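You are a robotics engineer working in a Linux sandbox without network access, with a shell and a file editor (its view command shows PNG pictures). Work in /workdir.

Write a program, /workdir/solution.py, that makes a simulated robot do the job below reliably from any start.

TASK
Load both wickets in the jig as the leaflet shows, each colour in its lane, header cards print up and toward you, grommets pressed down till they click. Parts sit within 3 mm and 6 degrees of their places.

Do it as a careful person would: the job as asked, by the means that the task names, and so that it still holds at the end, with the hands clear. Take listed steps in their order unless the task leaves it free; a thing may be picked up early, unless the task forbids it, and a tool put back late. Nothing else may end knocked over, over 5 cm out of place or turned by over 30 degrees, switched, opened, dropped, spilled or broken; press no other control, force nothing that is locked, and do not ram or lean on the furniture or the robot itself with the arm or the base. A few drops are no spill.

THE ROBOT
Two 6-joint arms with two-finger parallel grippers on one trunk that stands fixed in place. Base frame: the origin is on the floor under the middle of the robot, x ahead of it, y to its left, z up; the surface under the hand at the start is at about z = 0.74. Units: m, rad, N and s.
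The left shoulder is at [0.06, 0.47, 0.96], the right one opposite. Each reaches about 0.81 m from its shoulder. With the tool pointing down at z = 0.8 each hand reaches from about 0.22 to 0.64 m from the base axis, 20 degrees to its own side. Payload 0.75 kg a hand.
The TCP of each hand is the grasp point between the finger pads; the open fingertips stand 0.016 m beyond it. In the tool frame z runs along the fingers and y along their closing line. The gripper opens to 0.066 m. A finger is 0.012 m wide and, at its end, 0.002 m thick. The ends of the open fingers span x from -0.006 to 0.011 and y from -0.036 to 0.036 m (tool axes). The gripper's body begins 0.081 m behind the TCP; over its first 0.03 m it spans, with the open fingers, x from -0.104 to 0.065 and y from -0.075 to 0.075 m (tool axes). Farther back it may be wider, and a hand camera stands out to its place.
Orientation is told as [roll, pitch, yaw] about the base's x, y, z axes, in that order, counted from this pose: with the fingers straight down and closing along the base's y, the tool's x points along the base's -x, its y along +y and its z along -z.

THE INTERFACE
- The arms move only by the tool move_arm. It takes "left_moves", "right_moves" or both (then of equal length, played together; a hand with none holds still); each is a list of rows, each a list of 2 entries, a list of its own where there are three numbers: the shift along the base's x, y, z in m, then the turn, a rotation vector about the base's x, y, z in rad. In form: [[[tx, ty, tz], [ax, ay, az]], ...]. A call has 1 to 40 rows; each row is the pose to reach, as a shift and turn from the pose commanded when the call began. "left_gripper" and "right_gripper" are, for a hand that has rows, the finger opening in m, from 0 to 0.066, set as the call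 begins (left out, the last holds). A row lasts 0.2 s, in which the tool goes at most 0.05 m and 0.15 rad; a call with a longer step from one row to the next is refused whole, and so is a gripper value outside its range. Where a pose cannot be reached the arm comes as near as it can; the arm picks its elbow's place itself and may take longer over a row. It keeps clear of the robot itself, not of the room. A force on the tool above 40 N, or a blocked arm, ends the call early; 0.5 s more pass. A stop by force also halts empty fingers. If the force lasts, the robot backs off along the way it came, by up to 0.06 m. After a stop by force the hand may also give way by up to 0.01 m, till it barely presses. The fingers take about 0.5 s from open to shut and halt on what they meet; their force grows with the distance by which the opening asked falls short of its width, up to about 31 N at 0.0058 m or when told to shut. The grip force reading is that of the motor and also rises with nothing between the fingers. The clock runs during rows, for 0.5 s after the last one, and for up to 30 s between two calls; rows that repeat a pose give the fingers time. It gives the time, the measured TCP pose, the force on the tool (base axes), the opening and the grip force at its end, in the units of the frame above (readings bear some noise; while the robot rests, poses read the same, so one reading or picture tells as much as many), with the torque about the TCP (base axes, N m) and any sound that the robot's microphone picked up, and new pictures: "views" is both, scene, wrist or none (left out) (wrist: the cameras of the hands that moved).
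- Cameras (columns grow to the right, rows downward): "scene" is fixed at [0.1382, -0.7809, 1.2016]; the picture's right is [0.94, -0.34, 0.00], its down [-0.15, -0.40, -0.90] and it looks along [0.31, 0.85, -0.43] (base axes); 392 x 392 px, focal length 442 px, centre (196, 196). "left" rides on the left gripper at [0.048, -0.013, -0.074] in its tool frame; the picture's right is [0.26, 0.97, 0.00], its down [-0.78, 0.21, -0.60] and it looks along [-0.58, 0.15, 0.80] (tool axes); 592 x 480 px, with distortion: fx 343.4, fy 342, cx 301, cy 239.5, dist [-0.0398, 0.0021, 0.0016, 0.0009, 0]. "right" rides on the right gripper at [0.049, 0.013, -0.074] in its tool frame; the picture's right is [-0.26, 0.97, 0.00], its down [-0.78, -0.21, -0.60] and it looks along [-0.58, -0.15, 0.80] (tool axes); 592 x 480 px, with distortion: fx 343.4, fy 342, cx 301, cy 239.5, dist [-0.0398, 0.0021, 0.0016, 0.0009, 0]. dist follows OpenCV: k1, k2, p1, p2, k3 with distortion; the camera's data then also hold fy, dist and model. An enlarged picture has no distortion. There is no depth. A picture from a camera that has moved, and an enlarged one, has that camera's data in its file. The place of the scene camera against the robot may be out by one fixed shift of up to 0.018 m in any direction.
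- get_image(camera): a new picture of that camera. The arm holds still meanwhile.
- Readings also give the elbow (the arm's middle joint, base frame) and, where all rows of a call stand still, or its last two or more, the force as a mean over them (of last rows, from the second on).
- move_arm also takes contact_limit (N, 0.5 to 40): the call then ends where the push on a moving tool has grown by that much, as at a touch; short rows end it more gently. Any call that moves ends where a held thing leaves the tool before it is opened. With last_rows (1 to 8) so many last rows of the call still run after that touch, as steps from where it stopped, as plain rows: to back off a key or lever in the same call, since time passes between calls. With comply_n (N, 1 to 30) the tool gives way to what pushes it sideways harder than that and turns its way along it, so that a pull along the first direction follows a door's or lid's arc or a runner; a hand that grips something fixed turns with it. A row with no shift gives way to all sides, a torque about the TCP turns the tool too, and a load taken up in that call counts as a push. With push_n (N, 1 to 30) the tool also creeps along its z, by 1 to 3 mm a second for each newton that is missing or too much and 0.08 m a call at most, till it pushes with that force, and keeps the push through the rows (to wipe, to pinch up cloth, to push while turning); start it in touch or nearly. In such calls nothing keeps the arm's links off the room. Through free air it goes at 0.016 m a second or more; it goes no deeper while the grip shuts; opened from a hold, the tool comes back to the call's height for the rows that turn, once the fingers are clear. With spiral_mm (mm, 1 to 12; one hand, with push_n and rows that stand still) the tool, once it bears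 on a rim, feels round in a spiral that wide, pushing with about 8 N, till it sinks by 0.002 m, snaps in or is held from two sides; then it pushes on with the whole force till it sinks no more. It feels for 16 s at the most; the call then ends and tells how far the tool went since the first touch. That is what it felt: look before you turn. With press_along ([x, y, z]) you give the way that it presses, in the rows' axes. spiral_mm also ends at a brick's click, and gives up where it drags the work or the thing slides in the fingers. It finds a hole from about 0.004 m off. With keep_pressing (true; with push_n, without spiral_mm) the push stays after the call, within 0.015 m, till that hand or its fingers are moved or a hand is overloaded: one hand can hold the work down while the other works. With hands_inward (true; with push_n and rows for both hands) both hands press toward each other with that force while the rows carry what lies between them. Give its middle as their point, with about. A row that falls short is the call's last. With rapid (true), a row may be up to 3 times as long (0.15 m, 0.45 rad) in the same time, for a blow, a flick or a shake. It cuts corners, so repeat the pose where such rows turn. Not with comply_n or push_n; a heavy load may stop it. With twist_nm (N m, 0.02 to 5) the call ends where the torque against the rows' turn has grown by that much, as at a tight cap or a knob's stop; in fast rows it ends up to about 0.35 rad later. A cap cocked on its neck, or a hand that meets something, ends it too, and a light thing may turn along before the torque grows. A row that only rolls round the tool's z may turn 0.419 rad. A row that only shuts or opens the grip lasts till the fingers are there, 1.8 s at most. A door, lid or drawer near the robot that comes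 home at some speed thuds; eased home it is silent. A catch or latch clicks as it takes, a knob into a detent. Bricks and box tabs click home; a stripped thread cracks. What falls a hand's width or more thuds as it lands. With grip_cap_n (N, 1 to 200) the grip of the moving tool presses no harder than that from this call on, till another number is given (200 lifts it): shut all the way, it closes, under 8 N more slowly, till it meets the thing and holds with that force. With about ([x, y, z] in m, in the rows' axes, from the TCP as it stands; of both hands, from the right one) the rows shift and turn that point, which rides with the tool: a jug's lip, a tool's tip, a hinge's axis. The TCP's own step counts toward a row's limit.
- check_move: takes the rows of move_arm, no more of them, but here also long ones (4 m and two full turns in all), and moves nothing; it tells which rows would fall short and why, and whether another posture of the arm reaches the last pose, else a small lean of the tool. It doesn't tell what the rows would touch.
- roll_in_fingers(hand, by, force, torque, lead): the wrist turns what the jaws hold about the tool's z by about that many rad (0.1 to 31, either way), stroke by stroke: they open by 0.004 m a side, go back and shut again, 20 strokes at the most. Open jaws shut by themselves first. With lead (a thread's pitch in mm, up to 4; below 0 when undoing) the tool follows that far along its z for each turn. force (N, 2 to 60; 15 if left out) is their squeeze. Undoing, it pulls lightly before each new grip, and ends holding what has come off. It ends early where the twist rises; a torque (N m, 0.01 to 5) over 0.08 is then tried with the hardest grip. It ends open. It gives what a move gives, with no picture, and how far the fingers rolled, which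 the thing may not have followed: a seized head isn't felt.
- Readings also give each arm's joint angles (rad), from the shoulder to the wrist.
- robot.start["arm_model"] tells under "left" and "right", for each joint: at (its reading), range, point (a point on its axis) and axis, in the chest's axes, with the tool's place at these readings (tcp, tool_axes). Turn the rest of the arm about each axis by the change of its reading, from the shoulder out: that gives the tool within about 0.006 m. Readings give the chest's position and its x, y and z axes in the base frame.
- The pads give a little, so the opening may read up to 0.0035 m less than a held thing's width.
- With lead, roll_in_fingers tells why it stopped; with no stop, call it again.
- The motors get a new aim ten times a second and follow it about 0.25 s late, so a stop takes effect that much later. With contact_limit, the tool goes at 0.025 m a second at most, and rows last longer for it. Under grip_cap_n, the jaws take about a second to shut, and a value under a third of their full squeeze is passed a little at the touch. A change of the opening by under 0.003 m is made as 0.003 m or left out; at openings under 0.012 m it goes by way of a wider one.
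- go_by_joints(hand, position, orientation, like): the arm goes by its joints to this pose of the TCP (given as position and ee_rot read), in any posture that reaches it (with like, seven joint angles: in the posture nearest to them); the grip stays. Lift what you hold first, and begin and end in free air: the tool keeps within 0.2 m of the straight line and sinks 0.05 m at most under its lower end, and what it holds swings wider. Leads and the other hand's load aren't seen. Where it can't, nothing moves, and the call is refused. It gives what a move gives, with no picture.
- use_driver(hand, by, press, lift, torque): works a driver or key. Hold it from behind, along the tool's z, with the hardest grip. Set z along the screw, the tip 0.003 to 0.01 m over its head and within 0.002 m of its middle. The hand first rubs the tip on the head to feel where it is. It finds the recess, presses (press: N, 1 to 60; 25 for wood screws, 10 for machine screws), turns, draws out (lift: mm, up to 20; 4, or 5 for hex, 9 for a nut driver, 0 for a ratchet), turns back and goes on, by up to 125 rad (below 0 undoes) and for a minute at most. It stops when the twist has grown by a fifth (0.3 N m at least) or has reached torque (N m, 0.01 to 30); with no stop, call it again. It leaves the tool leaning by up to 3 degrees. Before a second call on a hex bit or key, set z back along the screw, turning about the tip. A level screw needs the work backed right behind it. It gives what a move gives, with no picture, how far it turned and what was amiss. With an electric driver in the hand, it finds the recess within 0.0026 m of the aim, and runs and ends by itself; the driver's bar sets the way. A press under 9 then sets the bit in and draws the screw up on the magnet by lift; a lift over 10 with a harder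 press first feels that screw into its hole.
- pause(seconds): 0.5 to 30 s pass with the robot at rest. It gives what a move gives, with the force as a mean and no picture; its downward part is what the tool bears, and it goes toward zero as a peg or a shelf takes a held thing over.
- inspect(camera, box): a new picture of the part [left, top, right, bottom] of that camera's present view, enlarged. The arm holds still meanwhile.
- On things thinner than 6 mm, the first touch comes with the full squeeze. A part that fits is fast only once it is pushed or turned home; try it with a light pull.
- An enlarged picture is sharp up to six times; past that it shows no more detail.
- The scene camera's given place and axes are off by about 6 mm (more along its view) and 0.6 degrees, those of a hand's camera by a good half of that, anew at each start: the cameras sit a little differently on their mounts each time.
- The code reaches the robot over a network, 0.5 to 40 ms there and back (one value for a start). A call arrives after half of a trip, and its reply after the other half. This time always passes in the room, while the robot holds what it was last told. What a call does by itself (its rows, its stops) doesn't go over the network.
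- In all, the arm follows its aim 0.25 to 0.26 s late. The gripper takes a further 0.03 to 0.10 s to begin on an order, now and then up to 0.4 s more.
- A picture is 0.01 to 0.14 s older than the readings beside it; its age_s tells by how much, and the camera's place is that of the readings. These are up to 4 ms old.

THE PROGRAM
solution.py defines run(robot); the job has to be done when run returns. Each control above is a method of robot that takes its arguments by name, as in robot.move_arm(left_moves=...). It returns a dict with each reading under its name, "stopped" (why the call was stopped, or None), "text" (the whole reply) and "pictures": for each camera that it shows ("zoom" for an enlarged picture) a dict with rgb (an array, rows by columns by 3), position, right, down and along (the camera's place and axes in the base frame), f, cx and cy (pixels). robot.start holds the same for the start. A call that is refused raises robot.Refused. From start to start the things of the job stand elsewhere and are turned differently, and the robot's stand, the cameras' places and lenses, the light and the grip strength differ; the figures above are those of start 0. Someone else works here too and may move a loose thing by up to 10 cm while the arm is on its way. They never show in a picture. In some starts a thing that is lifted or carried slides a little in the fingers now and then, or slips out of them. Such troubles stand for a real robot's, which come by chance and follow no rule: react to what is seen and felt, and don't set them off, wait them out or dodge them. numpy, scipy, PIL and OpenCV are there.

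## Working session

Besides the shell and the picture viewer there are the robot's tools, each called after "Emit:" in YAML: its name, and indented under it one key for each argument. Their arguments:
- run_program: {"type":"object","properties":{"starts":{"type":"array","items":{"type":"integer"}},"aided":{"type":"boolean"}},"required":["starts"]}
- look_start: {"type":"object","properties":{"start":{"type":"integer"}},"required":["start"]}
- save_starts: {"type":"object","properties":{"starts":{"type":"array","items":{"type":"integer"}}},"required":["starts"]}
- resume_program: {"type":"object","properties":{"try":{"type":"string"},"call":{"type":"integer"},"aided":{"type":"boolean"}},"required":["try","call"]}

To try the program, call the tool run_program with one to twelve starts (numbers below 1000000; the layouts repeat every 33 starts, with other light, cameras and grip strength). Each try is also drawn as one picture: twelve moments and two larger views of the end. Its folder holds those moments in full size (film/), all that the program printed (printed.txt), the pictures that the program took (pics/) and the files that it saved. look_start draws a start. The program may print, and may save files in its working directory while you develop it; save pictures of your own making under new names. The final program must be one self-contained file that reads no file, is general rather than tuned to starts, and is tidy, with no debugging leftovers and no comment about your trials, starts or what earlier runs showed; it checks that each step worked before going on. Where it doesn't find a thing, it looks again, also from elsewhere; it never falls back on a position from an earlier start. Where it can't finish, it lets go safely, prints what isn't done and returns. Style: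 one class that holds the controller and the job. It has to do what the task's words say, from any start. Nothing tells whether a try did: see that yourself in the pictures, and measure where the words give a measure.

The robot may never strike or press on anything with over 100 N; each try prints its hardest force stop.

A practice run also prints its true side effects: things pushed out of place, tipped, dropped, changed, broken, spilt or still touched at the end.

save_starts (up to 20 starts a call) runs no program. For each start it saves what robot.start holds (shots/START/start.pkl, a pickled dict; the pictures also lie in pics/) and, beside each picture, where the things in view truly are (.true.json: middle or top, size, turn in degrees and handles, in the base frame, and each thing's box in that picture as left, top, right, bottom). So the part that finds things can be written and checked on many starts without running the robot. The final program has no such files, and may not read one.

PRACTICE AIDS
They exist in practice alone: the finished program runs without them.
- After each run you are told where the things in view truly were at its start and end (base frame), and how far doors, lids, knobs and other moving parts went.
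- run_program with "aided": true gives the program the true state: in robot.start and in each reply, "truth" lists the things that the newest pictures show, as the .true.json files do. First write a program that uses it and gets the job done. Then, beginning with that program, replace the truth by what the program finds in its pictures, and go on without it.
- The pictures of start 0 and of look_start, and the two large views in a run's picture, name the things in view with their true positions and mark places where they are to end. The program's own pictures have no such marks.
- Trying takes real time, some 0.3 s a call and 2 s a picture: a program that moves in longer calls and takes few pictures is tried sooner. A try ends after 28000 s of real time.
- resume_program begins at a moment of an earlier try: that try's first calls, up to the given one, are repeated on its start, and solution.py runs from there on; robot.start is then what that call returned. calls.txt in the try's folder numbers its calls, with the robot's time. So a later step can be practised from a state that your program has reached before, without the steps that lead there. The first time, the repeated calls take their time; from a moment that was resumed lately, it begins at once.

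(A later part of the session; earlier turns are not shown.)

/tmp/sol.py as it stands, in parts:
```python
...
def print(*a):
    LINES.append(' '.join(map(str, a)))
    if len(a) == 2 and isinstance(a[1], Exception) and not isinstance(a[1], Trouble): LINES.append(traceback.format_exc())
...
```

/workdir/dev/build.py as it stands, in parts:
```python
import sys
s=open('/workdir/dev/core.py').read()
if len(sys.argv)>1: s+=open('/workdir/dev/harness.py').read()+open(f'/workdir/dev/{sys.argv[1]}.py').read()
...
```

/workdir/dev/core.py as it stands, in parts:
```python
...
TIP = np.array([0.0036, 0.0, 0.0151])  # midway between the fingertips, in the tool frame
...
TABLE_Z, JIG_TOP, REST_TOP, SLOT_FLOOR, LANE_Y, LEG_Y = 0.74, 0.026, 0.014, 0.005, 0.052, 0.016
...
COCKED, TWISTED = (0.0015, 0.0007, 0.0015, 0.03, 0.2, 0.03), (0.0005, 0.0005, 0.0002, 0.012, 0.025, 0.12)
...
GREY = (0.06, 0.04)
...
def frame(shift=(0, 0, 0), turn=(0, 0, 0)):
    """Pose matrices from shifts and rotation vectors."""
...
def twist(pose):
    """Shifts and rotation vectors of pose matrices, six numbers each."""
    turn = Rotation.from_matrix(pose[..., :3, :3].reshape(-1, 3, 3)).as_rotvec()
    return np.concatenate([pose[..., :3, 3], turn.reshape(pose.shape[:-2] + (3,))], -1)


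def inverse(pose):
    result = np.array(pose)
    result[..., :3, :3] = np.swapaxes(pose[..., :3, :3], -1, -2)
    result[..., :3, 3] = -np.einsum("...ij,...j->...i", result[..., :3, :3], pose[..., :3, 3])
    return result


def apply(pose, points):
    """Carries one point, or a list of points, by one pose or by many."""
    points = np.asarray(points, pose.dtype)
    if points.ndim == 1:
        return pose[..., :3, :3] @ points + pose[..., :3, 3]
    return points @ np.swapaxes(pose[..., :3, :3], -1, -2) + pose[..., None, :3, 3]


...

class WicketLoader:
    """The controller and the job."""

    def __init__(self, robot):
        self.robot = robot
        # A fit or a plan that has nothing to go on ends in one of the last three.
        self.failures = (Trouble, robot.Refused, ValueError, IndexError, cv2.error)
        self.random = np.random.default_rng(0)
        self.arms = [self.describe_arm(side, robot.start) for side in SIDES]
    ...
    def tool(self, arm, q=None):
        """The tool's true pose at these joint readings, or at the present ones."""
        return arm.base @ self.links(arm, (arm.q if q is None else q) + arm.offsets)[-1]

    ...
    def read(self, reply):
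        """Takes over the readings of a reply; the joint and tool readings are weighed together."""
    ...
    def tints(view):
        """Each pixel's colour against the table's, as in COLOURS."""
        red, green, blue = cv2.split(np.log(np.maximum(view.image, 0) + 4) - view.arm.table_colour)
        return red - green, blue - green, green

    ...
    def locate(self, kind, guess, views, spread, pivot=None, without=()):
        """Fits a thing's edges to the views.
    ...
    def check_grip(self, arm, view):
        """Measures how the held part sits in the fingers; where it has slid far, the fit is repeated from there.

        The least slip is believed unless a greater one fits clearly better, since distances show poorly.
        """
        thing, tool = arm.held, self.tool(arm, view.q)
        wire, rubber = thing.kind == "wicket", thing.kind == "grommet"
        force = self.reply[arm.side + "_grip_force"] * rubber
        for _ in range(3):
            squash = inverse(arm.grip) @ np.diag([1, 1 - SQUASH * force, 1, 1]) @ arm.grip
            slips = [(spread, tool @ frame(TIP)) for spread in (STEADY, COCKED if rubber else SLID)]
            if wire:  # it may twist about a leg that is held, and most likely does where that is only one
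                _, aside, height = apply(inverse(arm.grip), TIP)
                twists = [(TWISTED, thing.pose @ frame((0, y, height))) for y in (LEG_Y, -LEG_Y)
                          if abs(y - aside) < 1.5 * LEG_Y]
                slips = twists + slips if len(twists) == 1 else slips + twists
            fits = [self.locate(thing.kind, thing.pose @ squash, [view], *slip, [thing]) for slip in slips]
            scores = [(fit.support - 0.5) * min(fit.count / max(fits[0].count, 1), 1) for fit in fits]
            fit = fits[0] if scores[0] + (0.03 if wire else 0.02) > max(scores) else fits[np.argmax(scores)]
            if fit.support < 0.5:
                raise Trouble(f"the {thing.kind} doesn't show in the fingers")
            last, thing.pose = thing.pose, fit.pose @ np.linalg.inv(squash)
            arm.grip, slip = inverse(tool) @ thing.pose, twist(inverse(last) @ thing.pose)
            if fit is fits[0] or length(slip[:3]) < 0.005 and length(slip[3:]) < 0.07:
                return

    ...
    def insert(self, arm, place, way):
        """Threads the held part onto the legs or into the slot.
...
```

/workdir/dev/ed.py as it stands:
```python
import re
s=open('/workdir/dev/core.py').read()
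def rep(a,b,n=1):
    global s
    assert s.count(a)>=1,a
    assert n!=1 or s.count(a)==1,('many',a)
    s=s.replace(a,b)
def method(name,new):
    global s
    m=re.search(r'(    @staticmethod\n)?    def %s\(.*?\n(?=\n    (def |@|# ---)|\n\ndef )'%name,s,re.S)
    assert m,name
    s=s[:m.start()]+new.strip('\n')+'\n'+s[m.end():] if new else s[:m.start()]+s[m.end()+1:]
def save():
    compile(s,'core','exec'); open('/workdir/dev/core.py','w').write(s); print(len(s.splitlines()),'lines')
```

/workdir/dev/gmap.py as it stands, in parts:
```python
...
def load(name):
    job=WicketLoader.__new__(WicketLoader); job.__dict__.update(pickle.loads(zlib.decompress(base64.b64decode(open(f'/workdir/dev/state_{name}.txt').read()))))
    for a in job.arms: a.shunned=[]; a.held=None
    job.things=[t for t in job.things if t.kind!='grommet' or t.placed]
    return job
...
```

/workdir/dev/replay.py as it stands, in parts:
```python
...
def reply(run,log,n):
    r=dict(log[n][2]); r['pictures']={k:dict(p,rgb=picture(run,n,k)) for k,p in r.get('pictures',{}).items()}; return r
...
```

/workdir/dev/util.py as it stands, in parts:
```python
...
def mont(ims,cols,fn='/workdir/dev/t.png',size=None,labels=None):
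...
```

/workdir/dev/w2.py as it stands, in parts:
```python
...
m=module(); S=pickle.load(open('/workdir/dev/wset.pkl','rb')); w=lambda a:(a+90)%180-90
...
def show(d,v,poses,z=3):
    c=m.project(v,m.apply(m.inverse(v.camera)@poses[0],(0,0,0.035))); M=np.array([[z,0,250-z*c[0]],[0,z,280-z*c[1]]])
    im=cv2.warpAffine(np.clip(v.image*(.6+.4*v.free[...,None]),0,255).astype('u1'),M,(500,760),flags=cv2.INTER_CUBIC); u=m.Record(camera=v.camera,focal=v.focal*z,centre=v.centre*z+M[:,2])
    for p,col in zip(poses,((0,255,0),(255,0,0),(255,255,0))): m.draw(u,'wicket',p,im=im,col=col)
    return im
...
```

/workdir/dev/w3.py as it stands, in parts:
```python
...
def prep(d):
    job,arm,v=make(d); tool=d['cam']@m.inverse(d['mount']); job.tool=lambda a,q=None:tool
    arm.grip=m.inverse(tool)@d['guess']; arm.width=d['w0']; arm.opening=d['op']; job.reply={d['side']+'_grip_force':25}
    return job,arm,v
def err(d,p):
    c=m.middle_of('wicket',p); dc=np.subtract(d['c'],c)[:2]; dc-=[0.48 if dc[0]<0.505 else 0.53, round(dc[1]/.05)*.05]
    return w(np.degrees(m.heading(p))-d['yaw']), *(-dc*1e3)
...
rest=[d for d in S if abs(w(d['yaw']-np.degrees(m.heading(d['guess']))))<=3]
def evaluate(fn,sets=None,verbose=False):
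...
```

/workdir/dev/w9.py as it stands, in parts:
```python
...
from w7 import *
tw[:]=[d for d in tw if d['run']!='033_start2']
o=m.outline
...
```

```bash
cd /workdir; cat > dev/w12.py <<'E'
import sys; sys.path.insert(0,'/workdir/dev')
from w3 import *
np.set_printoptions(precision=1,suppress=True)
S1=pickle.load(open('/workdir/dev/wset1.pkl','rb')); ims=[];lab=[]; rows=[]
for d in S1:
    if int(d['run'][:3])<47: continue
    job,arm,v=prep(d); job.check_grip(arm,v); p=arm.held.pose
    eye=m.apply(m.inverse(d['guess']),v.camera[:3,3])*1e3
    e0,e1=np.array(err(d,d['guess'])),np.array(err(d,p))
    print(d['run'],d['n'],d['side'][0],'eye',eye.round(),'guess',e0,'old',np.array(err(d,d['fits'][0][0])),'new',e1)
    if (d['run'],d['n']) in (('062_start153',193),('058_start112',139),('066_start18',188)): ims.append(show(d,v,[p,d['guess']],z=2.6)); lab.append(d['run'])
mont(ims,3,fn='/workdir/dev/t.png',labels=lab)
E
python dev/w12.py | head -90
```

```text
047_start34 209 r eye [-69. -44. 111.] guess [1.4 0.7 1. ] old [1.4 1.2 1.3] new [0.7 0.9 1. ]
047_start38 449 r eye [-58. -62. 108.] guess [0.6 1.1 0.5] old [1.  1.2 0.7] new [0.6 0.9 0.4]
047_start38 453 r eye [-58. -62. 108.] guess [1.  1.2 1.2] old [1.1 1.2 1.3] new [0.6 0.8 0.8]
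047_start38 478 r eye [-59. -62. 108.] guess [0.9 1.  0.6] old [1.1 1.2 0.8] new [1.5 1.4 1. ]
047_start45 465 r eye [-73. -72.  99.] guess [0.9 2.6 1.8] old [1.4 3.  1.6] new [1.  2.6 1.2]
047_start45 469 r eye [-75. -70. 101.] guess [2.  1.  3.1] old [1.9 0.9 3. ] new [1.4 0.5 2.7]
047_start45 489 r eye [-75. -70. 101.] guess [1.9 1.3 1.8] old [2.  1.3 1.8] new [-0.3 -1.3 -0.5]
047_start45 494 r eye [-75. -70. 100.] guess [1.9 1.7 1.8] old [1.8 1.6 1.7] new [1.  1.1 1.3]
047_start45 511 r eye [-74. -70. 102.] guess [2.3 1.  1.4] old [2.3 0.9 1.4] new [1.7 0.2 0.8]
047_start45 518 r eye [-74. -69. 101.] guess [2.  2.  3.6] old [1.9 2.2 3.7] new [1.  1.5 3.1]
047_start45 535 r eye [-74. -70. 101.] guess [ 4.2 -0.2  1.3] old [3.  1.8 2.7] new [2.2 1.  2.1]
047_start51 173 r eye [-61. -60. 108.] guess [-0.2  0.6  0.6] old [0.  0.7 0.3] new [-0.3  0.5  0.2]
047_start56 164 l eye [-97.  28. 101.] guess [ 1.1 -0.1  0.3] old [ 0.9 -0.7  0.6] new [-0.3 -0.1  0.5]
047_start56 202 l eye [-98.  28.  98.] guess [ 0.  -0.9  1.7] old [-0.   0.7  0.4] new [1.  0.6 0.4]
047_start56 270 l eye [-65.  62. 110.] guess [ 0.1 -0.8 -0.1] old [ 0.  -0.4 -0.2] new [-1.5  2.8 -1.5]
047_start56 273 l eye [-65.  61. 110.] guess [ 0.1 -0.4  0.1] old [-0.3 -0.2 -0.1] new [-1.7  1.2 -1.3]
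047_start56 303 l eye [-65.  61. 111.] guess [-0.   0.1  0.9] old [-0.1  0.6  0.5] new [-0.4  0.9  0.3]
047_start62 226 r eye [-64. -68. 112.] guess [0.2 0.2 0.6] old [0.9 0.8 0.4] new [0.4 0.4 0.1]
050_start46 152 l eye [-60.  60. 117.] guess [ 0.6 -0.5 -0.2] old [-0.   0.3 -0.4] new [ 0.5 -0.3 -0.3]
050_start46 155 l eye [-60.  58. 118.] guess [-0.9  0.8 -0.7] old [-1.1  1.1 -0.9] new [-1.   0.6 -0.4]
050_start46 173 l eye [-61.  59. 118.] guess [-0.6  0.7 -0.2] old [-0.6  1.2 -0.7] new [-0.6  1.4 -0.9]
050_start49 183 r eye [-62. -59. 112.] guess [ 0.1  0.3 -0.7] old [ 0.1  0.2 -1. ] new [ 0.5  0.7 -0.9]
050_start49 188 r eye [-62. -59. 112.] guess [-0.1  0.2 -0.4] old [ 0.3  0.6 -0. ] new [-0.2  0.3 -0.3]
050_start49 217 r eye [-65. -57. 116.] guess [3.  1.2 0.9] old [2.6 1.7 1.4] new [1.7 1.3 1. ]
050_start49 222 r eye [-65. -59. 115.] guess [1.8 1.7 1.2] old [1.5 1.5 0.8] new [1.2 1.9 1. ]
050_start49 251 r eye [-63. -58. 116.] guess [0.4 1.2 0.6] old [0.9 0.7 0.5] new [1.6 1.5 1. ]
050_start60 135 r eye [-61. -60. 111.] guess [0.7 1.  1.4] old [1.  1.4 1.1] new [0.5 1.2 0.8]
050_start60 138 r eye [-64. -57. 118.] guess [2.9 2.9 2.5] old [3.  2.9 2.5] new [0.9 1.  0.8]
050_start60 156 r eye [-64. -56. 118.] guess [2.1 2.9 2.4] old [2.2 2.5 2.3] new [0.5 1.2 1.1]
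050_start64 138 r eye [-87. -51. 104.] guess [ 0.3 -0.3 -1. ] old [ 0.5  0.4 -0.8] new [2.3 1.7 0.3]
050_start64 141 r eye [-89. -51. 103.] guess [ 0.   0.5 -0.3] old [ 0.1  0.7 -0.2] new [1.6 2.2 0.6]
050_start64 204 r eye [-90. -51. 103.] guess [-0.5  1.3 -0.5] old [-0.1  0.7 -0.4] new [0.6 2.  0.1]
057_start67 175 r eye [-71. -42. 107.] guess [0.3 0.1 0.5] old [0.6 0.7 0.9] new [-0.1  0.4  0.6]
057_start67 182 r eye [-73. -40. 110.] guess [2.1 2.  1.1] old [2.  1.7 0.9] new [1.  1.4 0.8]
057_start67 204 r eye [-72. -40. 110.] guess [2.  2.  0.2] old [1.7 1.6 0.1] new [-0.6  0.4 -0.4]
057_start67 210 r eye [-72. -40. 110.] guess [1.2 0.8 0.4] old [1.2 0.9 0.4] new [0.4 0.7 0.3]
057_start67 229 r eye [-72. -40. 110.] guess [1.  1.6 0.2] old [1.2 1.6 0.2] new [1.5 1.9 0.3]
057_start70 89 l eye [-63.  61. 107.] guess [-0.6  0.6 -0.3] old [-0.5  1.1 -0.8] new [-0.2  0.8 -0.3]
057_start70 92 l eye [-63.  61. 107.] guess [-0.9  0.5 -0.8] old [-1.1  0.8 -1. ] new [-0.2  0.4 -0.6]
057_start70 116 l eye [-63.  60. 109.] guess [-0.   1.   0.3] old [-0.2  1.4 -0.3] new [-2.8  3.1 -1.7]
057_start73 145 r eye [-81. -46. 111.] guess [1.7 1.6 1.5] old [1.4 1.8 1.1] new [1.2 1.6 0.8]
057_start73 148 r eye [-80. -46. 112.] guess [1.9 1.9 0.5] old [1.9 1.8 0.5] new [0.8 1.6 0.4]
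057_start73 174 r eye [-79. -46. 112.] guess [1.9 1.4 0.4] old [2.1 2.3 0.9] new [-1.4  0.1 -0.3]
057_start73 183 r eye [-81. -45. 112.] guess [3.1 2.5 1. ] old [2.9 2.5 0.8] new [2.1 2.  0.5]
057_start73 198 r eye [-80. -46. 114.] guess [0.2 2.  0.7] old [0.7 1.4 0.9] new [0.9 3.2 2.1]
057_start76 143 r eye [-62. -62. 110.] guess [ 0.8 -0.8 -0.7] old [ 0.9  0.4 -0.3] new [ 0.5 -0.3 -0.8]
057_start76 147 r eye [-65. -63. 110.] guess [0.6 1.6 1. ] old [0.6 1.7 1.1] new [-0.3  1.5  0.7]
057_start76 166 r eye [-65. -63. 110.] guess [0.1 1.1 0.1] old [0.5 1.4 0.5] new [1.1 2.3 1.4]
057_start79 146 l eye [-61.  61. 120.] guess [-1.3 -0.5  0.2] old [-1.2  0.9  0. ] new [-0.4 -0.1  0.4]
057_start79 149 l eye [-60.  60. 123.] guess [-0.9  1.4 -0.4] old [-0.5  1.2 -0.1] new [-2.3  2.7 -1.7]
057_start79 183 l eye [-61.  62. 122.] guess [-0.   0.9 -1. ] old [-0.7  0.7 -1.1] new [-0.4  0.9 -1.1]
057_start79 188 l eye [-60.  59. 122.] guess [-0.8  0.9 -0.6] old [-0.6  0.6 -0.3] new [-2.5  2.4 -1.9]
057_start79 213 l eye [-60.  60. 123.] guess [-0.2  0.4  0.3] old [-0.4  0.5  0.1] new [-0.7  0.8 -0.1]
057_start82 168 r eye [-67. -62. 108.] guess [2.  1.4 1.2] old [1.5 1.4 0.3] new [3.  2.5 0.7]
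057_start82 171 r eye [-66. -61. 110.] guess [1.1 1.4 1.1] old [1.1 1.4 1.1] new [2.1 2.7 2.1]
057_start82 186 r eye [-66. -61. 111.] guess [1.  1.5 0.7] old [1.2 1.6 0.8] new [-0.2  1.9  0.7]
057_start82 191 r eye [-66. -61. 112.] guess [0.9 1.6 1.1] old [0.8 1.5 1.1] new [-0.   1.8  1.1]
057_start82 214 r eye [-66. -60. 112.] guess [1.2 1.8 1.3] old [1.5 2.3 1.6] new [0.8 2.6 1.7]
057_start93 136 r eye [-64. -62. 112.] guess [-0.   1.2  0.5] old [0.3 1.4 0.3] new [0.1 1.3 0.2]
057_start93 139 r eye [-64. -61. 113.] guess [0.1 0.9 0.3] old [0.4 1.2 0.5] new [-0.5  0.9  0. ]
057_start93 168 r eye [-65. -60. 116.] guess [2.2 1.3 1.2] old [1.8 1.3 1.3] new [1.  1.4 1.1]
057_start93 173 r eye [-66. -60. 116.] guess [1.8 1.9 2. ] old [1.5 1.9 1.8] new [0.2 1.6 1.3]
057_start93 190 r eye [-66. -61. 117.] guess [0.6 2.7 1.3] old [1.1 2.2 1.4] new [2.3 3.2 2.2]
058_start112 139 l eye [-63.  60. 121.] guess [-0.4 -0.2  0.4] old [-0.8  0.6  0.2] new [-2.8  2.4 -0.5]
058_start112 142 l eye [-64.  60. 121.] guess [-0.   0.9 -0.6] old [-0.   0.8 -0.4] new [-2.8  3.2 -2.6]
058_start112 168 l eye [-64.  59. 122.] guess [-0.2  0.5 -0.1] old [-0.1  1.5 -0.9] new [-0.4  1.5 -1. ]
058_start115 179 r eye [-63. -60. 111.] guess [ 0.4  0.2 -0.3] old [ 0.3  0.1 -0.9] new [ 2.   1.8 -0.4]
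058_start115 182 r eye [-63. -60. 111.] guess [-0.1 -0.4 -0.8] old [ 0.  -0.3 -0.7] new [ 0.7  0.4 -0.1]
058_start115 205 r eye [-63. -59. 112.] guess [ 0.1 -0.4 -0.6] old [ 0.4  0.  -0.3] new [ 0.6  0.  -0.3]
058_start116 144 r eye [-66. -62. 104.] guess [-1.4  0.7 -0.1] old [-0.2  0.  -0.2] new [ 0.2  0.6 -0.1]
058_start116 147 r eye [-67. -58. 107.] guess [ 1.  1. -0.] old [1.4 1.5 0.4] new [0.9 1.1 0. ]
058_start116 171 r eye [-69. -58. 108.] guess [2.1 1.4 1.1] old [2.1 1.4 1. ] new [1.8 1.3 0.8]
058_start116 176 r eye [-69. -58. 107.] guess [1.9 1.  0.8] old [1.8 1.  0.8] new [1.  0.5 0.4]
058_start116 192 r eye [-69. -58. 107.] guess [2.  2.1 1.4] old [2.  2.1 1.3] new [1.8 1.9 1.2]
058_start116 197 r eye [-69. -58. 106.] guess [1.8 2.  0.6] old [1.8 1.9 0.6] new [1.1 1.5 0.3]
058_start116 219 r eye [-69. -58. 107.] guess [3.9 0.5 0.8] old [2.8 2.7 2.1] new [1.7 1.6 1.1]
058_start117 147 r eye [-59. -61. 114.] guess [ 0.9  0.  -0. ] old [0.5 0.8 0.2] new [-0.2  0.2 -0.2]
058_start117 150 r eye [-60. -62. 114.] guess [0.9 0.4 0. ] old [0.9 0.7 0.3] new [ 0.2  0.3 -0.2]
058_start117 169 r eye [-62. -63. 113.] guess [0.9 1.7 1.7] old [1.3 1.6 1.7] new [0.3 0.7 0.8]
058_start117 174 r eye [-62. -62. 114.] guess [1.1 1.5 0.9] old [1.3 1.3 0.8] new [0.7 1.1 0.6]
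058_start117 190 r eye [-62. -61. 114.] guess [0.8 1.8 1.6] old [1.1 2.1 1.8] new [1.9 2.  1.7]
058_start121 138 r eye [-75. -48.  91.] guess [0.5 0.3 1.3] old [0.9 0.6 1.3] new [0.2 0.3 1. ]
058_start121 141 r eye [-75. -47.  92.] guess [0.7 1.3 0.6] old [0.9 1.3 0.6] new [0.3 0.9 0.4]
058_start121 157 r eye [-75. -46.  92.] guess [0.4 1.  0.2] old [0.6 1.3 0.5] new [3.5 3.4 1.5]
058_start122 169 r eye [-64. -68. 118.] guess [1.  0.6 1.8] old [0.7 1.4 2.4] new [0.1 1.1 1.9]
058_start122 172 r eye [-65. -68. 118.] guess [1.  1.6 1.3] old [1.1 1.7 1.3] new [0.1 1.6 0.9]
058_start122 202 r eye [-67. -69. 118.] guess [1.  2.  1.7] old [0.9 1.8 1.8] new [0.  1.5 1.3]
058_start122 207 r eye [-67. -69. 118.] guess [1.  1.4 1.9] old [1.2 1.8 2.1] new [0.  1.6 1.7]
058_start122 241 r eye [-68. -69. 119.] guess [0.6 2.6 2.1] old [1.  2.2 2. ] new [1.9 3.2 3. ]
058_start123 142 l eye [-68.  61. 129.] guess [-0.2  0.2 -0.1] old [-0.8  0.5 -0.2] new [-2.   2.5 -2.2]
```

View /workdir/dev/t.png

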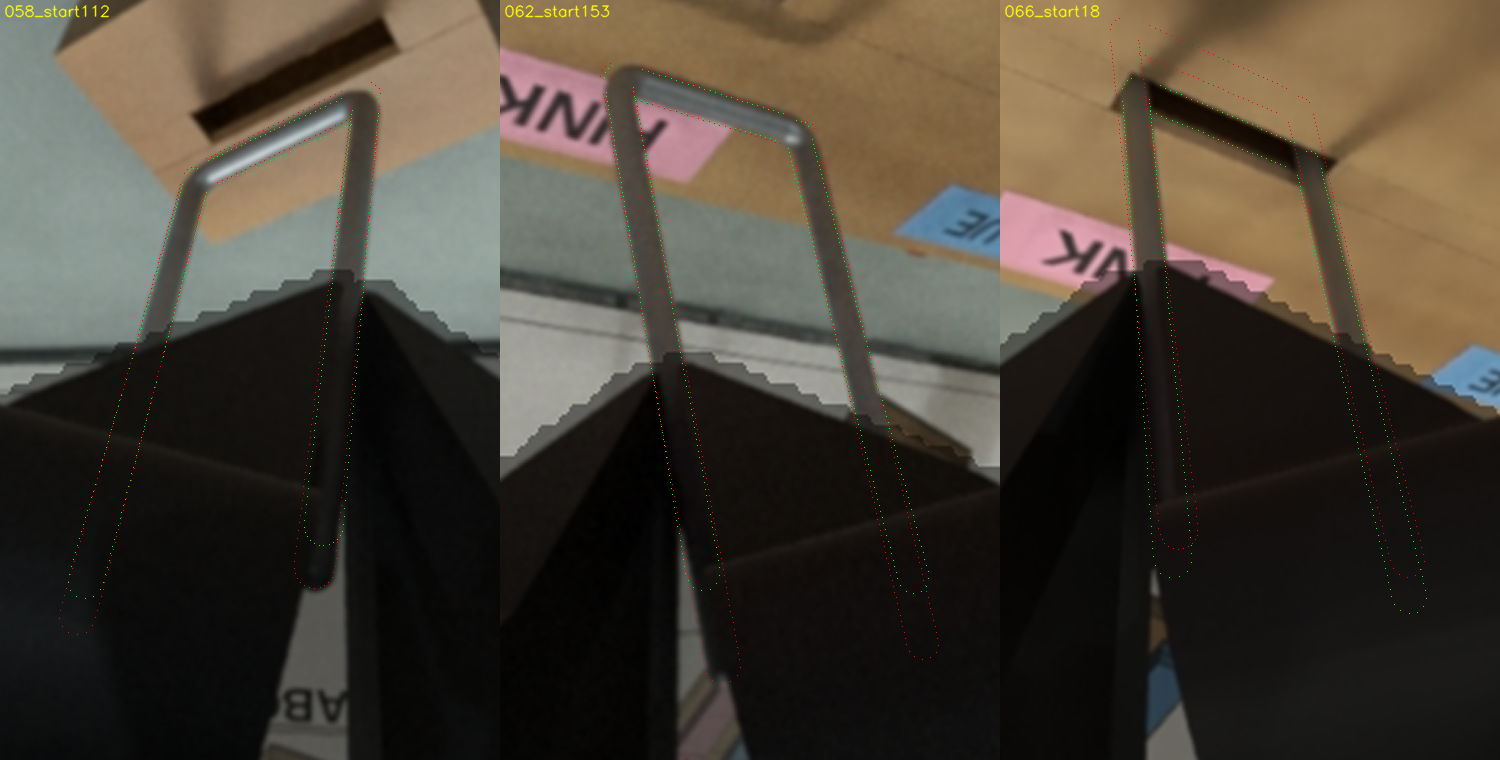

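```bash
cd /workdir; cat > dev/w11.py <<'E'
import sys; sys.path.insert(0,'/workdir/dev')
import w3,w2
from w3 import *
S1=pickle.load(open('/workdir/dev/wset1.pkl','rb'))
f=lambda job,arm,v:job.check_grip(arm,v)
src=open('/workdir/dev/core.py').read()
for h in [(0.045,0.08),(0.06,0.1)][int(sys.argv[1])]:
    ns={}; exec(src.replace('0.03 if wire','%g if wire'%h),ns); m.WicketLoader.check_grip=ns['WicketLoader'].check_grip; print(h)
    evaluate(f,(('tw',[d for d in tw if d['run']!='033_start2']),('rest',rest[::3]),('one',S1)))
E
(OMP_NUM_THREADS=1 python dev/w11.py 0 > /tmp/a0 2>&1 & sleep 3; OMP_NUM_THREADS=1 python dev/w11.py 1 > /tmp/a1 2>&1; wait); cat /tmp/a0 /tmp/a1
```

```text
0.045
tw 49 yaw 50/75/90/max [0.7 1.3 1.9 5.5] >2.5: 3 x [0.4 0.6 1.1 2.4] 0.4s
rest 129 yaw 50/75/90/max [0.3 0.5 0.9 1.7] >2.5: 0 x [0.3 0.5 0.8 2.1] 0.2s
one 252 yaw 50/75/90/max [0.9 1.6 2.4 3.8] >2.5: 22 x [1.4 2.  2.7 5.3] 0.2s
0.08
tw 49 yaw 50/75/90/max [0.8 1.7 2.2 5.5] >2.5: 4 x [0.4 0.6 1.1 2.4] 0.4s
rest 129 yaw 50/75/90/max [0.3 0.5 0.9 1.7] >2.5: 0 x [0.3 0.5 0.8 1.6] 0.2s
one 252 yaw 50/75/90/max [0.8 1.4 2.3 3.8] >2.5: 18 x [1.3 1.9 2.6 5.3] 0.2s
0.06
tw 49 yaw 50/75/90/max [0.7 1.3 2.1 5.5] >2.5: 4 x [0.4 0.6 1.1 2.4] 0.4s
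rest 129 yaw 50/75/90/max [0.3 0.5 0.9 1.7] >2.5: 0 x [0.3 0.5 0.8 1.6] 0.2s
one 252 yaw 50/75/90/max [0.8 1.5 2.3 3.8] >2.5: 20 x [1.4 2.  2.6 5.3] 0.2s
0.1
tw 49 yaw 50/75/90/max [ 1.   1.8  3.1 10. ] >2.5: 7 x [0.4 0.8 1.5 3.4] 0.4s
rest 129 yaw 50/75/90/max [0.3 0.5 0.9 1.7] >2.5: 0 x [0.3 0.5 0.8 1.6] 0.2s
one 252 yaw 50/75/90/max [0.8 1.5 2.3 3.6] >2.5: 18 x [1.3 1.9 2.6 4.1] 0.2s
```

```bash
cd /workdir; cat > dev/w12.py <<'E'
import sys; sys.path.insert(0,'/workdir/dev')
from w3 import *
np.set_printoptions(precision=1,suppress=True)
S1=pickle.load(open('/workdir/dev/wset1.pkl','rb')); ims=[];lab=[]; rows=[]
for d in S1:
    if int(d['run'][:3])<57: continue
    job,arm,v=prep(d); F=[]; loc=m.WicketLoader.locate
    job.locate=lambda *a:(F.append(loc(job,*a)),F[-1])[1]
    job.check_grip(arm,v); p=arm.held.pose; del job.locate
    e0,e1=np.array(err(d,d['guess'])),np.array(err(d,p))
    if np.hypot(*e1[1:])>3.3: print(d['run'],d['n'],'guess',e0,'| new',*['%s %.2f n%d'%(np.array(err(d,f.pose)),f.support,f.count) for f in F],'| old',*['%s %.2f'%(np.array(err(d,p)),s) for p,s in d['fits']])
E
python dev/w12.py | head -90
```

```text
057_start70 116 guess [-0.   1.   0.3] | new [ 0.4  1.2 -0.1] 0.51 n145 [-0.8  2.7 -1.4] 0.83 n132 [-2.7  3.  -1.7] 0.85 n136 [-2.8  3.1 -1.7] 0.87 n135 [-2.7  3.2 -1.9] 0.89 n132 [-2.7  3.2 -1.8] 0.89 n131 | old [-0.2  1.4 -0.3] 0.95 [-0.9  1.9 -0.8] 0.97 [0.5 0.9 0.1] 0.94
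057_start73 198 guess [0.2 2.  0.7] | new [0.3 2.1 1.2] 0.49 n146 [0.7 3.2 2.2] 0.81 n135 [1.2 2.1 1.1] 0.77 n126 [0.9 3.2 2.1] 0.80 n137 [0.8 3.2 2.2] 0.80 n137 [0.8 1.6 0.9] 0.82 n119 | old [0.7 1.4 0.9] 0.93 [2.5 2.3 1.3] 0.97 [0.8 1.7 1.1] 0.98
057_start82 171 guess [1.1 1.4 1.1] | new [0.8 1.5 1.1] 0.78 n145 [1.1 2.3 1.7] 0.82 n148 [2.  2.7 2.1] 0.83 n157 [2.1 2.7 2.1] 0.85 n144 [2.2 2.8 2.2] 0.85 n142 [2.5 2.9 2.4] 0.80 n147 | old [1.1 1.4 1.1] 0.87 [1.4 1.7 1.3] 0.87 [1.  1.3 1. ] 0.87
057_start93 190 guess [0.6 2.7 1.3] | new [2.3 3.2 2.2] 0.81 n135 [1.4 3.7 2.7] 0.81 n131 [2.4 4.  2.9] 0.79 n114 | old [1.1 2.2 1.4] 0.97 [2.1 3.  2. ] 0.95 [1.4 2.4 1.5] 0.98
058_start112 142 guess [-0.   0.9 -0.6] | new [-0.2  1.1 -0.7] 0.67 n127 [-0.3  1.2 -0.8] 0.66 n119 [-2.3  2.4 -1.9] 0.81 n134 [-2.3  2.4 -2. ] 0.75 n122 [-2.4  2.5 -2. ] 0.77 n122 [-2.8  3.2 -2.6] 0.80 n125 | old [-0.   0.8 -0.4] 0.86 [-0.   0.8 -0.4] 0.86 [-0.   0.9 -0.5] 0.88
058_start121 157 guess [0.4 1.  0.2] | new [0.2 1.2 0.4] 0.63 n189 [1.5 2.4 1.1] 0.70 n176 [3.4 3.5 1.6] 0.79 n171 [3.6 3.5 1.6] 0.78 n174 [3.5 3.4 1.6] 0.81 n175 [3.5 3.4 1.5] 0.82 n174 | old [0.6 1.3 0.5] 0.94 [1.3 1.8 0.7] 0.96 [0.2 1.1 0.4] 0.94
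058_start122 241 guess [0.6 2.6 2.1] | new [1.9 3.2 3. ] 0.73 n127 [1.6 3.4 3.1] 0.65 n126 [2.4 3.9 3.7] 0.74 n125 | old [1.  2.2 2. ] 0.93 [1.8 2.5 2.5] 0.96 [1.1 2.4 2.2] 0.90
058_start123 142 guess [-0.2  0.2 -0.1] | new [-0.4  0.1  0. ] 0.70 n152 [-0.5  0.6 -0.4] 0.73 n150 [-2.   2.5 -2.2] 0.88 n164 [-2.   2.5 -2.2] 0.91 n149 [-2.1  2.7 -2.4] 0.89 n150 [-2.3  2.9 -2.6] 0.89 n151 | old [-0.8  0.5 -0.2] 0.89 [-1.4  1.2 -0.8] 0.90 [-0.8  0.5 -0.2] 0.90
058_start123 145 guess [-0.5  0.9 -0.4] | new [-0.3  0.7 -0.3] 0.66 n154 [-0.6  1.1 -0.5] 0.67 n156 [-1.8  3.3 -2.2] 0.83 n168 [-1.8  3.3 -2.3] 0.83 n143 [-1.9  3.6 -2.5] 0.84 n144 [-2.3  4.1 -2.9] 0.83 n145 | old [-0.3  0.6 -0.1] 0.91 [-0.3  0.7 -0.2] 0.89 [-0.1  0.5 -0. ] 0.90
062_start143 238 guess [-0.2 -1.2 -2.1] | new [ 0.3  0.2 -0.5] 0.51 n142 [1.4 2.4 1.3] 0.89 n126 [3.1 3.6 2.5] 0.94 n126 [3.2 3.7 2.5] 0.92 n128 [3.3 3.9 2.7] 0.91 n128 [3.4 4.  2.8] 0.92 n130 | old [-1.7 -1.  -2. ] 0.90 [-0.5  0.4 -0.6] 0.95 [0.7 1.7 0.8] 0.92
062_start149 156 guess [1.1 1.5 1.1] | new [0.3 1.  0.5] 0.79 n147 [0.1 1.1 0.6] 0.79 n145 [2.2 2.7 2.2] 0.85 n144 [2.1 2.7 2.1] 0.85 n143 [2.2 2.8 2.3] 0.86 n143 [2.3 3.  2.4] 0.85 n143 | old [0.7 1.2 0.8] 0.84 [1.  1.7 1.3] 0.84 [1.2 2.  1.5] 0.84
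062_start149 212 guess [-0.3  1.   1.1] | new [0.4 1.5 1.7] 0.57 n150 [1.8 3.  3.2] 0.71 n140 [3.1 3.6 3.9] 0.81 n139 [3.2 3.6 4. ] 0.80 n138 [3.2 3.8 4. ] 0.79 n139 [3.2 3.7 4.1] 0.80 n138 | old [0.5 1.  1.3] 0.97 [0.3 0.8 1.2] 0.96 [1.8 2.5 2.8] 0.94
062_start153 193 guess [0.  0.5 0.1] | new [0.2 0.6 0.2] 0.67 n152 [0.6 1.3 0.8] 0.71 n152 [2.8 4.1 3.2] 0.82 n165 [3.  4.1 3.2] 0.79 n152 [3.1 4.4 3.4] 0.83 n151 [3.8 5.3 4.2] 0.87 n156 | old [-0.1  0.4  0. ] 0.87 [0.1 0.6 0.2] 0.88 [0.7 1.2 0.7] 0.87
062_start153 216 guess [0.4 0.1 0.4] | new [0.6 1.  1.2] 0.53 n148 [1.3 2.6 2.5] 0.60 n146 [3.  4.1 3.8] 0.59 n134 [1.9 2.5 2.5] 0.59 n140 [1.7 2.7 2.6] 0.61 n138 [3.1 3.9 3.7] 0.62 n144 | old [-0.1  0.2  0.4] 0.94 [0.5 0.8 1. ] 0.94 [1.2 1.7 1.7] 0.96
065_start1 256 guess [1.  0.5 0.1] | new [0.8 1.3 0.5] 0.64 n151 [2.3 3.  1.9] 0.86 n136 [3.2 3.4 2.2] 0.86 n133 [2.6 3.  1.9] 0.88 n140 [2.8 3.1 1.9] 0.90 n136 [3.3 3.3 2.2] 0.90 n145 | old [0.1 0.7 0.1] 0.97 [0.8 1.3 0.7] 0.98 [1.1 1.6 1. ] 0.98
065_start17 171 guess [ 0.1  0.2 -0.1] | new [0.3 0.9 0.6] 0.52 n151 [1.6 2.8 2.4] 0.84 n140 [3.1 3.4 2.8] 0.89 n140 [3.3 3.4 2.8] 0.89 n140 [3.3 3.5 2.8] 0.90 n135 [3.4 3.7 3. ] 0.87 n141 | old [-0.7  0.3 -0. ] 0.91 [0.3 1.2 0.8] 0.94 [1.1 1.7 1.2] 0.92
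065_start2 150 guess [1.  1.5 1. ] | new [0.7 1.5 0.7] 0.68 n145 [1.1 1.8 1.2] 0.77 n149 [1.9 2.8 2. ] 0.80 n159 [1.8 2.7 2. ] 0.78 n144 [1.9 3.1 2.3] 0.77 n145 [2.3 3.2 2.3] 0.80 n150 | old [0.3 1.2 0.6] 0.85 [0.7 1.3 0.7] 0.85 [0.6 1.2 0.6] 0.83
066_start18 188 guess [ 1.1 -0.8 -0.9] | new [1.1 0.3 0.2] 0.50 n136 [2.  3.1 2.1] 0.82 n122 [3.  3.  1.9] 0.90 n112 [2.8 3.2 1.9] 0.85 n126 [2.9 3.5 2.2] 0.89 n123 [3.1 3.8 2.2] 0.84 n129 | old [-0.9 -0.7 -0.8] 0.93 [0.7 0.9 0.5] 0.94 [1.1 1.2 0.7] 0.96
```

```bash
cd /workdir; cat > dev/w12.py <<'E'
import sys; sys.path.insert(0,'/workdir/dev')
from w3 import *
np.set_printoptions(precision=2,suppress=True)
R=[]
for d in rest[int(sys.argv[1])::2]:
    job,arm,v=prep(d); F=[]; loc=m.WicketLoader.locate
    job.locate=lambda *a:(F.append(loc(job,*a)),F[-1])[1]
    try: job.check_grip(arm,v)
    except m.Trouble as e: print(e)
    p=arm.held.pose; del job.locate
    e0,e1=np.array(err(d,d['fits'][0][0])),np.array(err(d,p)); R.append((F[0].support,d['fits'][0][1],np.hypot(*e0[1:]),np.hypot(*e1[1:])))
    if F[0].support<.68 or R[-1][3]>R[-1][2]+1: print(d['run'],d['n'],'old',e0,'%.2f'%d['fits'][0][1],'| new',*['%s %.2f n%d'%(np.array(err(d,f.pose)).round(1),f.support,f.count) for f in F[:4]])
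print(np.percentile(R,[0,2,10,50,90,100],axis=0))
E
(OMP_NUM_THREADS=1 python dev/w12.py 0 > /tmp/a0 2>&1 & sleep 3; OMP_NUM_THREADS=1 python dev/w12.py 1 > /tmp/a1 2>&1; wait); cat /tmp/a0 /tmp/a1
```

```text
033_start6 331 old [ 1.5  -0.01 -0.48] 0.95 | new [ 1.5 -0.3 -0.9] 0.62 n175 [ 1.   1.6 -1.8] 0.63 n183 [ 1.7 -0.1 -1.1] 0.63 n176 [-0.6  0.9 -1.1] 0.54 n182
033_start8 194 old [-0.86 -0.36 -0.59] 0.92 | new [-1.  -0.3 -0.6] 0.67 n186 [-0.7 -0.3 -0.6] 0.67 n186 [-0.5 -0.3 -0.6] 0.65 n185 [-0.5 -0.3 -0.6] 0.65 n186
033_start9 165 old [-0.03 -0.34 -0.1 ] 0.96 | new [ 0.1 -1.2 -0. ] 0.60 n150 [ 0.3 -2.5  0. ] 0.61 n149 [ 0.5  0.4 -0.3] 0.60 n152 [-1.   0.1 -0.1] 0.55 n152
036_start26 147 old [0.03 0.01 0.59] 0.85 | new [-0.   0.3  0.5] 0.66 n183 [-0.1  0.3  0.5] 0.66 n183 [-0.   0.3  0.5] 0.65 n183 [-0.1  0.3  0.5] 0.66 n183
057_start76 91 old [ 0.24  0.38 -0.92] 0.96 | new [-0.2  0.3 -1. ] 0.67 n165 [-1.8 -0.2 -1. ] 0.70 n164 [-0.2  0.3 -1. ] 0.68 n165 [-0.1  0.3 -1. ] 0.67 n166
058_start118 229 old [ 0.01 -0.45 -0.16] 0.98 | new [ 0.1 -0.4 -0.2] 0.65 n142 [ 0.1 -0.6 -0.1] 0.72 n132 [-1.1  0.1 -0.3] 0.66 n138 [-1.7  0.3 -0.2] 0.64 n137
058_start120 114 old [1.02 0.68 0.84] 0.94 | new [1.1 1.  1. ] 0.66 n141 [1.2 1.1 1. ] 0.66 n141 [1.  0.9 1. ] 0.65 n141 [0.9 0.8 0.9] 0.63 n141
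062_start167 129 old [0.2  0.29 0.32] 0.92 | new [0.4 0.9 0.5] 0.61 n134 [0.6 0.1 0.1] 0.86 n128 [ 0.3 -0.2  0. ] 0.57 n143 [ 0.2 -0.2  0.1] 0.56 n144
065_start12 126 old [0.21 0.47 0.16] 0.99 | new [0.2 1.  0.2] 0.59 n185 [1.3 1.3 0.4] 0.66 n169 [0.7 1.1 0.2] 0.61 n185 [0.2 1.  0.2] 0.60 n178
065_start17 110 old [ 0.12 -0.14 -0.01] 0.92 | new [0.4 0.2 0.1] 0.59 n135 [ 0.3 -0.4 -0.2] 0.85 n136 [-0.1 -0.7 -0.1] 0.56 n147 [-0.2 -0.5 -0.1] 0.54 n147
065_start3 146 old [0.03 0.16 0.22] 0.92 | new [0.6 0.8 0.5] 0.58 n130 [ 0.3 -0.2  0.1] 0.58 n130 [1.1 1.5 0.6] 0.54 n133 [-0.3 -0.3 -0. ] 0.55 n143
066_start15 509 old [-0.86 -0.24 -0.07] 0.95 | new [-1.1  0.3 -0. ] 0.57 n228 [-1.1 -0.6 -0. ] 0.60 n237 [-1.2 -0.7 -0.1] 0.44 n230 [-1.9  1.1 -0.1] 0.54 n223
066_start26 116 old [0.84 0.38 0.03] 0.94 | new [1.2 0.4 0. ] 0.65 n150 [-0.3 -0.4 -0.1] 0.77 n134 [ 1.3  0.1 -0. ] 0.58 n150 [ 0.6 -0.  -0. ] 0.61 n150
066_start26 152 old [ 0.09 -0.3   0.63] 0.89 | new [-0.   0.1  0.5] 0.67 n186 [0.  0.1 0.5] 0.67 n186 [0.1 0.  0.5] 0.66 n186 [-0.   0.1  0.5] 0.66 n186
066_start8 220 old [-0.12 -0.46 -0.52] 0.91 | new [-0.2 -0.3 -0.5] 0.65 n183 [-0.3 -0.3 -0.5] 0.64 n183 [-0.2 -0.4 -0.5] 0.64 n183 [-0.3 -0.3 -0.5] 0.64 n183
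[[0.57 0.79 0.02 0.01]
 [0.6  0.82 0.1  0.11]
 [0.72 0.85 0.23 0.24]
 [0.87 0.92 0.47 0.54]
 [0.92 0.97 0.9  1.05]
 [0.96 1.   1.77 1.73]]
033_start3 142 old [ 0.15 -0.06  0.13] 0.93 | new [0.2 0.  0.2] 0.60 n134 [2.3 0.6 0.2] 0.64 n124 [0.3 0.3 0.3] 0.63 n133 [0.4 0.2 0.2] 0.63 n134
035_start17 122 old [ 0.28  0.41 -0.03] 0.96 | new [0.2 0.6 0.1] 0.65 n139 [ 1.6  0.7 -0.1] 0.68 n147 [ 1.3  0.5 -0.1] 0.76 n147 [ 1.2  0.4 -0.1] 0.71 n147
036_start24 116 old [ 1.   -0.04  0.27] 0.97 | new [ 0.9 -0.   0.2] 0.65 n147 [2.8 0.3 0.1] 0.66 n148 [1.  0.1 0.3] 0.66 n143 [0.9 0.1 0.3] 0.63 n147
047_start62 141 old [-0.71  0.05  0.09] 0.82 | new [-0.8 -2.1  0.4] 0.51 n183 [ 0.5  0.5 -0.1] 0.81 n160 [-3.1 -0.6  0.1] 0.40 n167 [ 0.5 -1.2 -0.1] 0.47 n181
060_start134 119 old [ 0.89 -0.05 -0.02] 0.93 | new [0.9 0.1 0. ] 0.65 n141 [1.  0.1 0. ] 0.60 n144 [1.  0.2 0.1] 0.65 n141 [0.9 0.1 0.1] 0.66 n140
065_start12 180 old [ 0.22 -0.09 -0.8 ] 0.95 | new [ 0.1  0.9 -0.9] 0.64 n189 [-0.2  0.1 -0.9] 0.73 n183 [ 0.   0.9 -0.9] 0.54 n182 [-0.5  1.  -0.8] 0.54 n190
065_start2 117 old [ 0.3  -0.17  0.24] 0.90 | new [0.5 0.3 0.3] 0.63 n131 [-0.3 -0.2  0.2] 0.69 n136 [-0.2 -0.7  0.1] 0.58 n142 [-0.7 -0.5  0.1] 0.62 n142
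065_start5 139 old [ 0.16 -0.33  0.09] 0.96 | new [ 0.3 -1.7  0.2] 0.82 n150 [ 0.2 -3.2  0.2] 0.83 n147 [-0.1 -0.5  0.1] 0.65 n166 [0.5 0.6 0.4] 0.74 n153
065_start8 201 old [ 0.31 -0.68 -0.31] 0.90 | new [ 0.1 -0.5 -0.3] 0.67 n185 [ 0.2 -0.5 -0.3] 0.66 n185 [ 0.4 -0.7 -0.3] 0.65 n184 [ 0.6 -0.7 -0.3] 0.65 n184
066_start12 157 old [-1.86  1.07  1.43] 0.95 | new [-1.5  1.6  1.4] 0.67 n205 [-1.   1.5  1.3] 0.64 n204 [-1.1  1.4  1.3] 0.64 n204 [-1.2  0.7  1.3] 0.69 n199
066_start24 110 old [0.97 0.28 0.36] 0.95 | new [0.9 0.5 0.4] 0.61 n134 [ 1.  -0.3  0.1] 0.78 n132 [1.5 1.2 0.6] 0.57 n138 [0.8 1.1 0.7] 0.58 n137
066_start25 214 old [ 0.09  0.2  -0.2 ] 0.95 | new [ 0.1  0.8 -0.1] 0.55 n136 [-0.4 -1.3  0.1] 0.60 n139 [ 0.2 -0.8 -0.3] 0.52 n147 [-0.6  1.2 -0.1] 0.58 n139
[[0.51 0.72 0.05 0.06]
 [0.62 0.8  0.08 0.11]
 [0.72 0.85 0.19 0.19]
 [0.87 0.91 0.47 0.5 ]
 [0.93 0.97 0.86 0.99]
 [0.97 1.   1.79 2.12]]
```

```bash
cd /workdir; cat > /tmp/e.py <<'E'
import sys; sys.path.insert(0,'/workdir/dev')
from ed import rep,method,save
rep('''        if kind == "wicket":
            clue.view, image = Record(**vars(view)), view.image.copy()
            if view.arm.held and view.arm.held.kind == kind:  # its greyness sets the steel off from wood and labels
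                red, blue, _ = self.tints(view)
                image[..., 1] = 300 * np.maximum(1 - np.hypot(red - GREY[0], blue - GREY[1]) / 0.35, 0)
            clue.view.image = cv2.morphologyEx(image, cv2.MORPH_OPEN, np.ones((5, 5)))  # glints would pass for edges
''','''        if kind == "wicket":  # the glints along the wire would pass for its edges
            clue.view = Record(**vars(view))
            clue.view.image = cv2.morphologyEx(view.image, cv2.MORPH_OPEN, np.ones((5, 5)))
''')
rep('''    def check_grip(self, arm, view):''','''    def leg_pivots(self, arm):
        """Frames on the held wicket's legs where the fingers pinch them."""
        _, aside, height = apply(inverse(arm.grip), TIP)
        return [arm.held.pose @ frame((0, y, height)) for y in (LEG_Y, -LEG_Y) if abs(y - aside) < 1.5 * LEG_Y]

    def check_twist(self, arm, view):
        """Notes it if a wicket has twisted between the pads. The greyness of its bar sets that off from the jig."""
        thing, (red, blue, _) = arm.held, self.tints(view)
        greyness = 300 * np.maximum(1 - np.hypot(red - GREY[0], blue - GREY[1]) / 0.35, 0)
        view = Record(**{**vars(view), "image": np.dstack([view.image[..., ::2], greyness])})
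        fits = [self.locate("wicket", thing.pose, [view], TWISTED, pivot, [thing]) for pivot in self.leg_pivots(arm)]
        fit = max(fits, key=lambda fit: fit.support)
        if fit.support > 0.7 and abs(twist(inverse(thing.pose) @ fit.pose)[5]) > 0.035:
            thing.pose, arm.grip = fit.pose, inverse(self.tool(arm, view.q)) @ fit.pose

    def check_grip(self, arm, view):''')
rep('''        force = self.reply[arm.side + "_grip_force"] * rubber
''','''        force = self.reply[arm.side + "_grip_force"] * rubber
        if wire and arm.width > LEG_Y:
            self.check_twist(arm, view)
''')
rep("""            if wire:  # it may twist about a leg that is held, and most likely does where that is only one
                _, aside, height = apply(inverse(arm.grip), TIP)
                twists = [(TWISTED, thing.pose @ frame((0, y, height))) for y in (LEG_Y, -LEG_Y)
                          if abs(y - aside) < 1.5 * LEG_Y]
                slips = twists + slips if len(twists) == 1 else slips + twists
""","""            if wire and arm.width < LEG_Y:  # held by one leg, it most likely twists about that
                slips.insert(0, (TWISTED, self.leg_pivots(arm)[0]))
""")
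rep("0.03 if wire else","0.06 if wire else")
save()
E
python /tmp/e.py
cat > dev/w11.py <<'E'
import sys; sys.path.insert(0,'/workdir/dev')
import w3,w2
from w3 import *
S1=pickle.load(open('/workdir/dev/wset1.pkl','rb'))
f=lambda job,arm,v:job.check_grip(arm,v)
evaluate(f,[(('tw',[d for d in tw if d['run']!='033_start2']),('one',S1)),(('rest',rest),)][int(sys.argv[1])],verbose=True)
E
(OMP_NUM_THREADS=1 python dev/w11.py 0 > /tmp/a0 2>&1 & sleep 3; OMP_NUM_THREADS=1 python dev/w11.py 1 > /tmp/a1 2>&1; wait); cat /tmp/a0 /tmp/a1
```

```text
1989 lines
    035_start10 93 34.6 34.3 dg 9.1 [-3.5 -0.5 -0.5]
    066_start12 121 34.8 34.4 dg 4.5 [-2.7  1.1  1. ]
tw 49 yaw 50/75/90/max [0.6 1.  1.8 3.5] >2.5: 2 x [0.4 0.7 1.2 2.1] 0.2s
    033_start4 139 2.4 2.4 dg 1.0 [-3.   1.9 -0.9]
    033_start4 187 2.4 2.4 dg 2.8 [-2.7  2.9 -1. ]
    033_start4 268 2.4 2.4 dg 2.4 [-3.2  3.  -1.4]
    033_start6 410 2.6 2.6 dg -0.8 [2.5 0.7 1.1]
    034_start12 458 2.6 2.6 dg -1.9 [2.7 1.8 2.1]
    034_start12 465 2.6 2.6 dg -3.1 [2.7 2.2 3.7]
    034_start12 481 2.6 2.6 dg -4.2 [2.8 1.8 3.1]
    035_start17 187 2.5 2.5 dg -2.0 [2.5 2.7 1.6]
    050_start49 188 2.5 2.5 dg 0.1 [2.6 2.7 1.8]
    050_start60 138 2.6 2.6 dg -2.9 [2.7 2.8 2.4]
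    057_start73 183 2.6 2.6 dg -3.1 [2.8 2.5 0.9]
    057_start93 168 2.6 2.6 dg -2.2 [2.5 1.7 1.5]
    058_start116 147 2.4 2.4 dg -1.0 [2.9 2.9 1.4]
    058_start116 176 2.4 2.4 dg -1.9 [3.  2.  1.6]
    062_start143 238 2.5 2.5 dg 0.2 [2.5 3.3 2.3]
    062_start149 212 2.5 2.5 dg 0.3 [2.9 2.9 3.2]
    066_start22 206 2.5 2.5 dg 0.4 [3.1 2.4 1.5]
one 252 yaw 50/75/90/max [1.  1.7 2.3 3.2] >2.5: 17 x [1.2 1.6 2.1 3.3] 0.2s
    036_start32 179 34.5 33.8 dg -2.8 [2.9 0.7 0.7]
    050_start53 191 34.6 34.6 dg -0.2 [ 3.2 -0.4 -0.2]
rest 386 yaw 50/75/90/max [0.3 0.6 1.1 3.2] >2.5: 2 x [0.3 0.5 0.7 3.3] 0.2s
```

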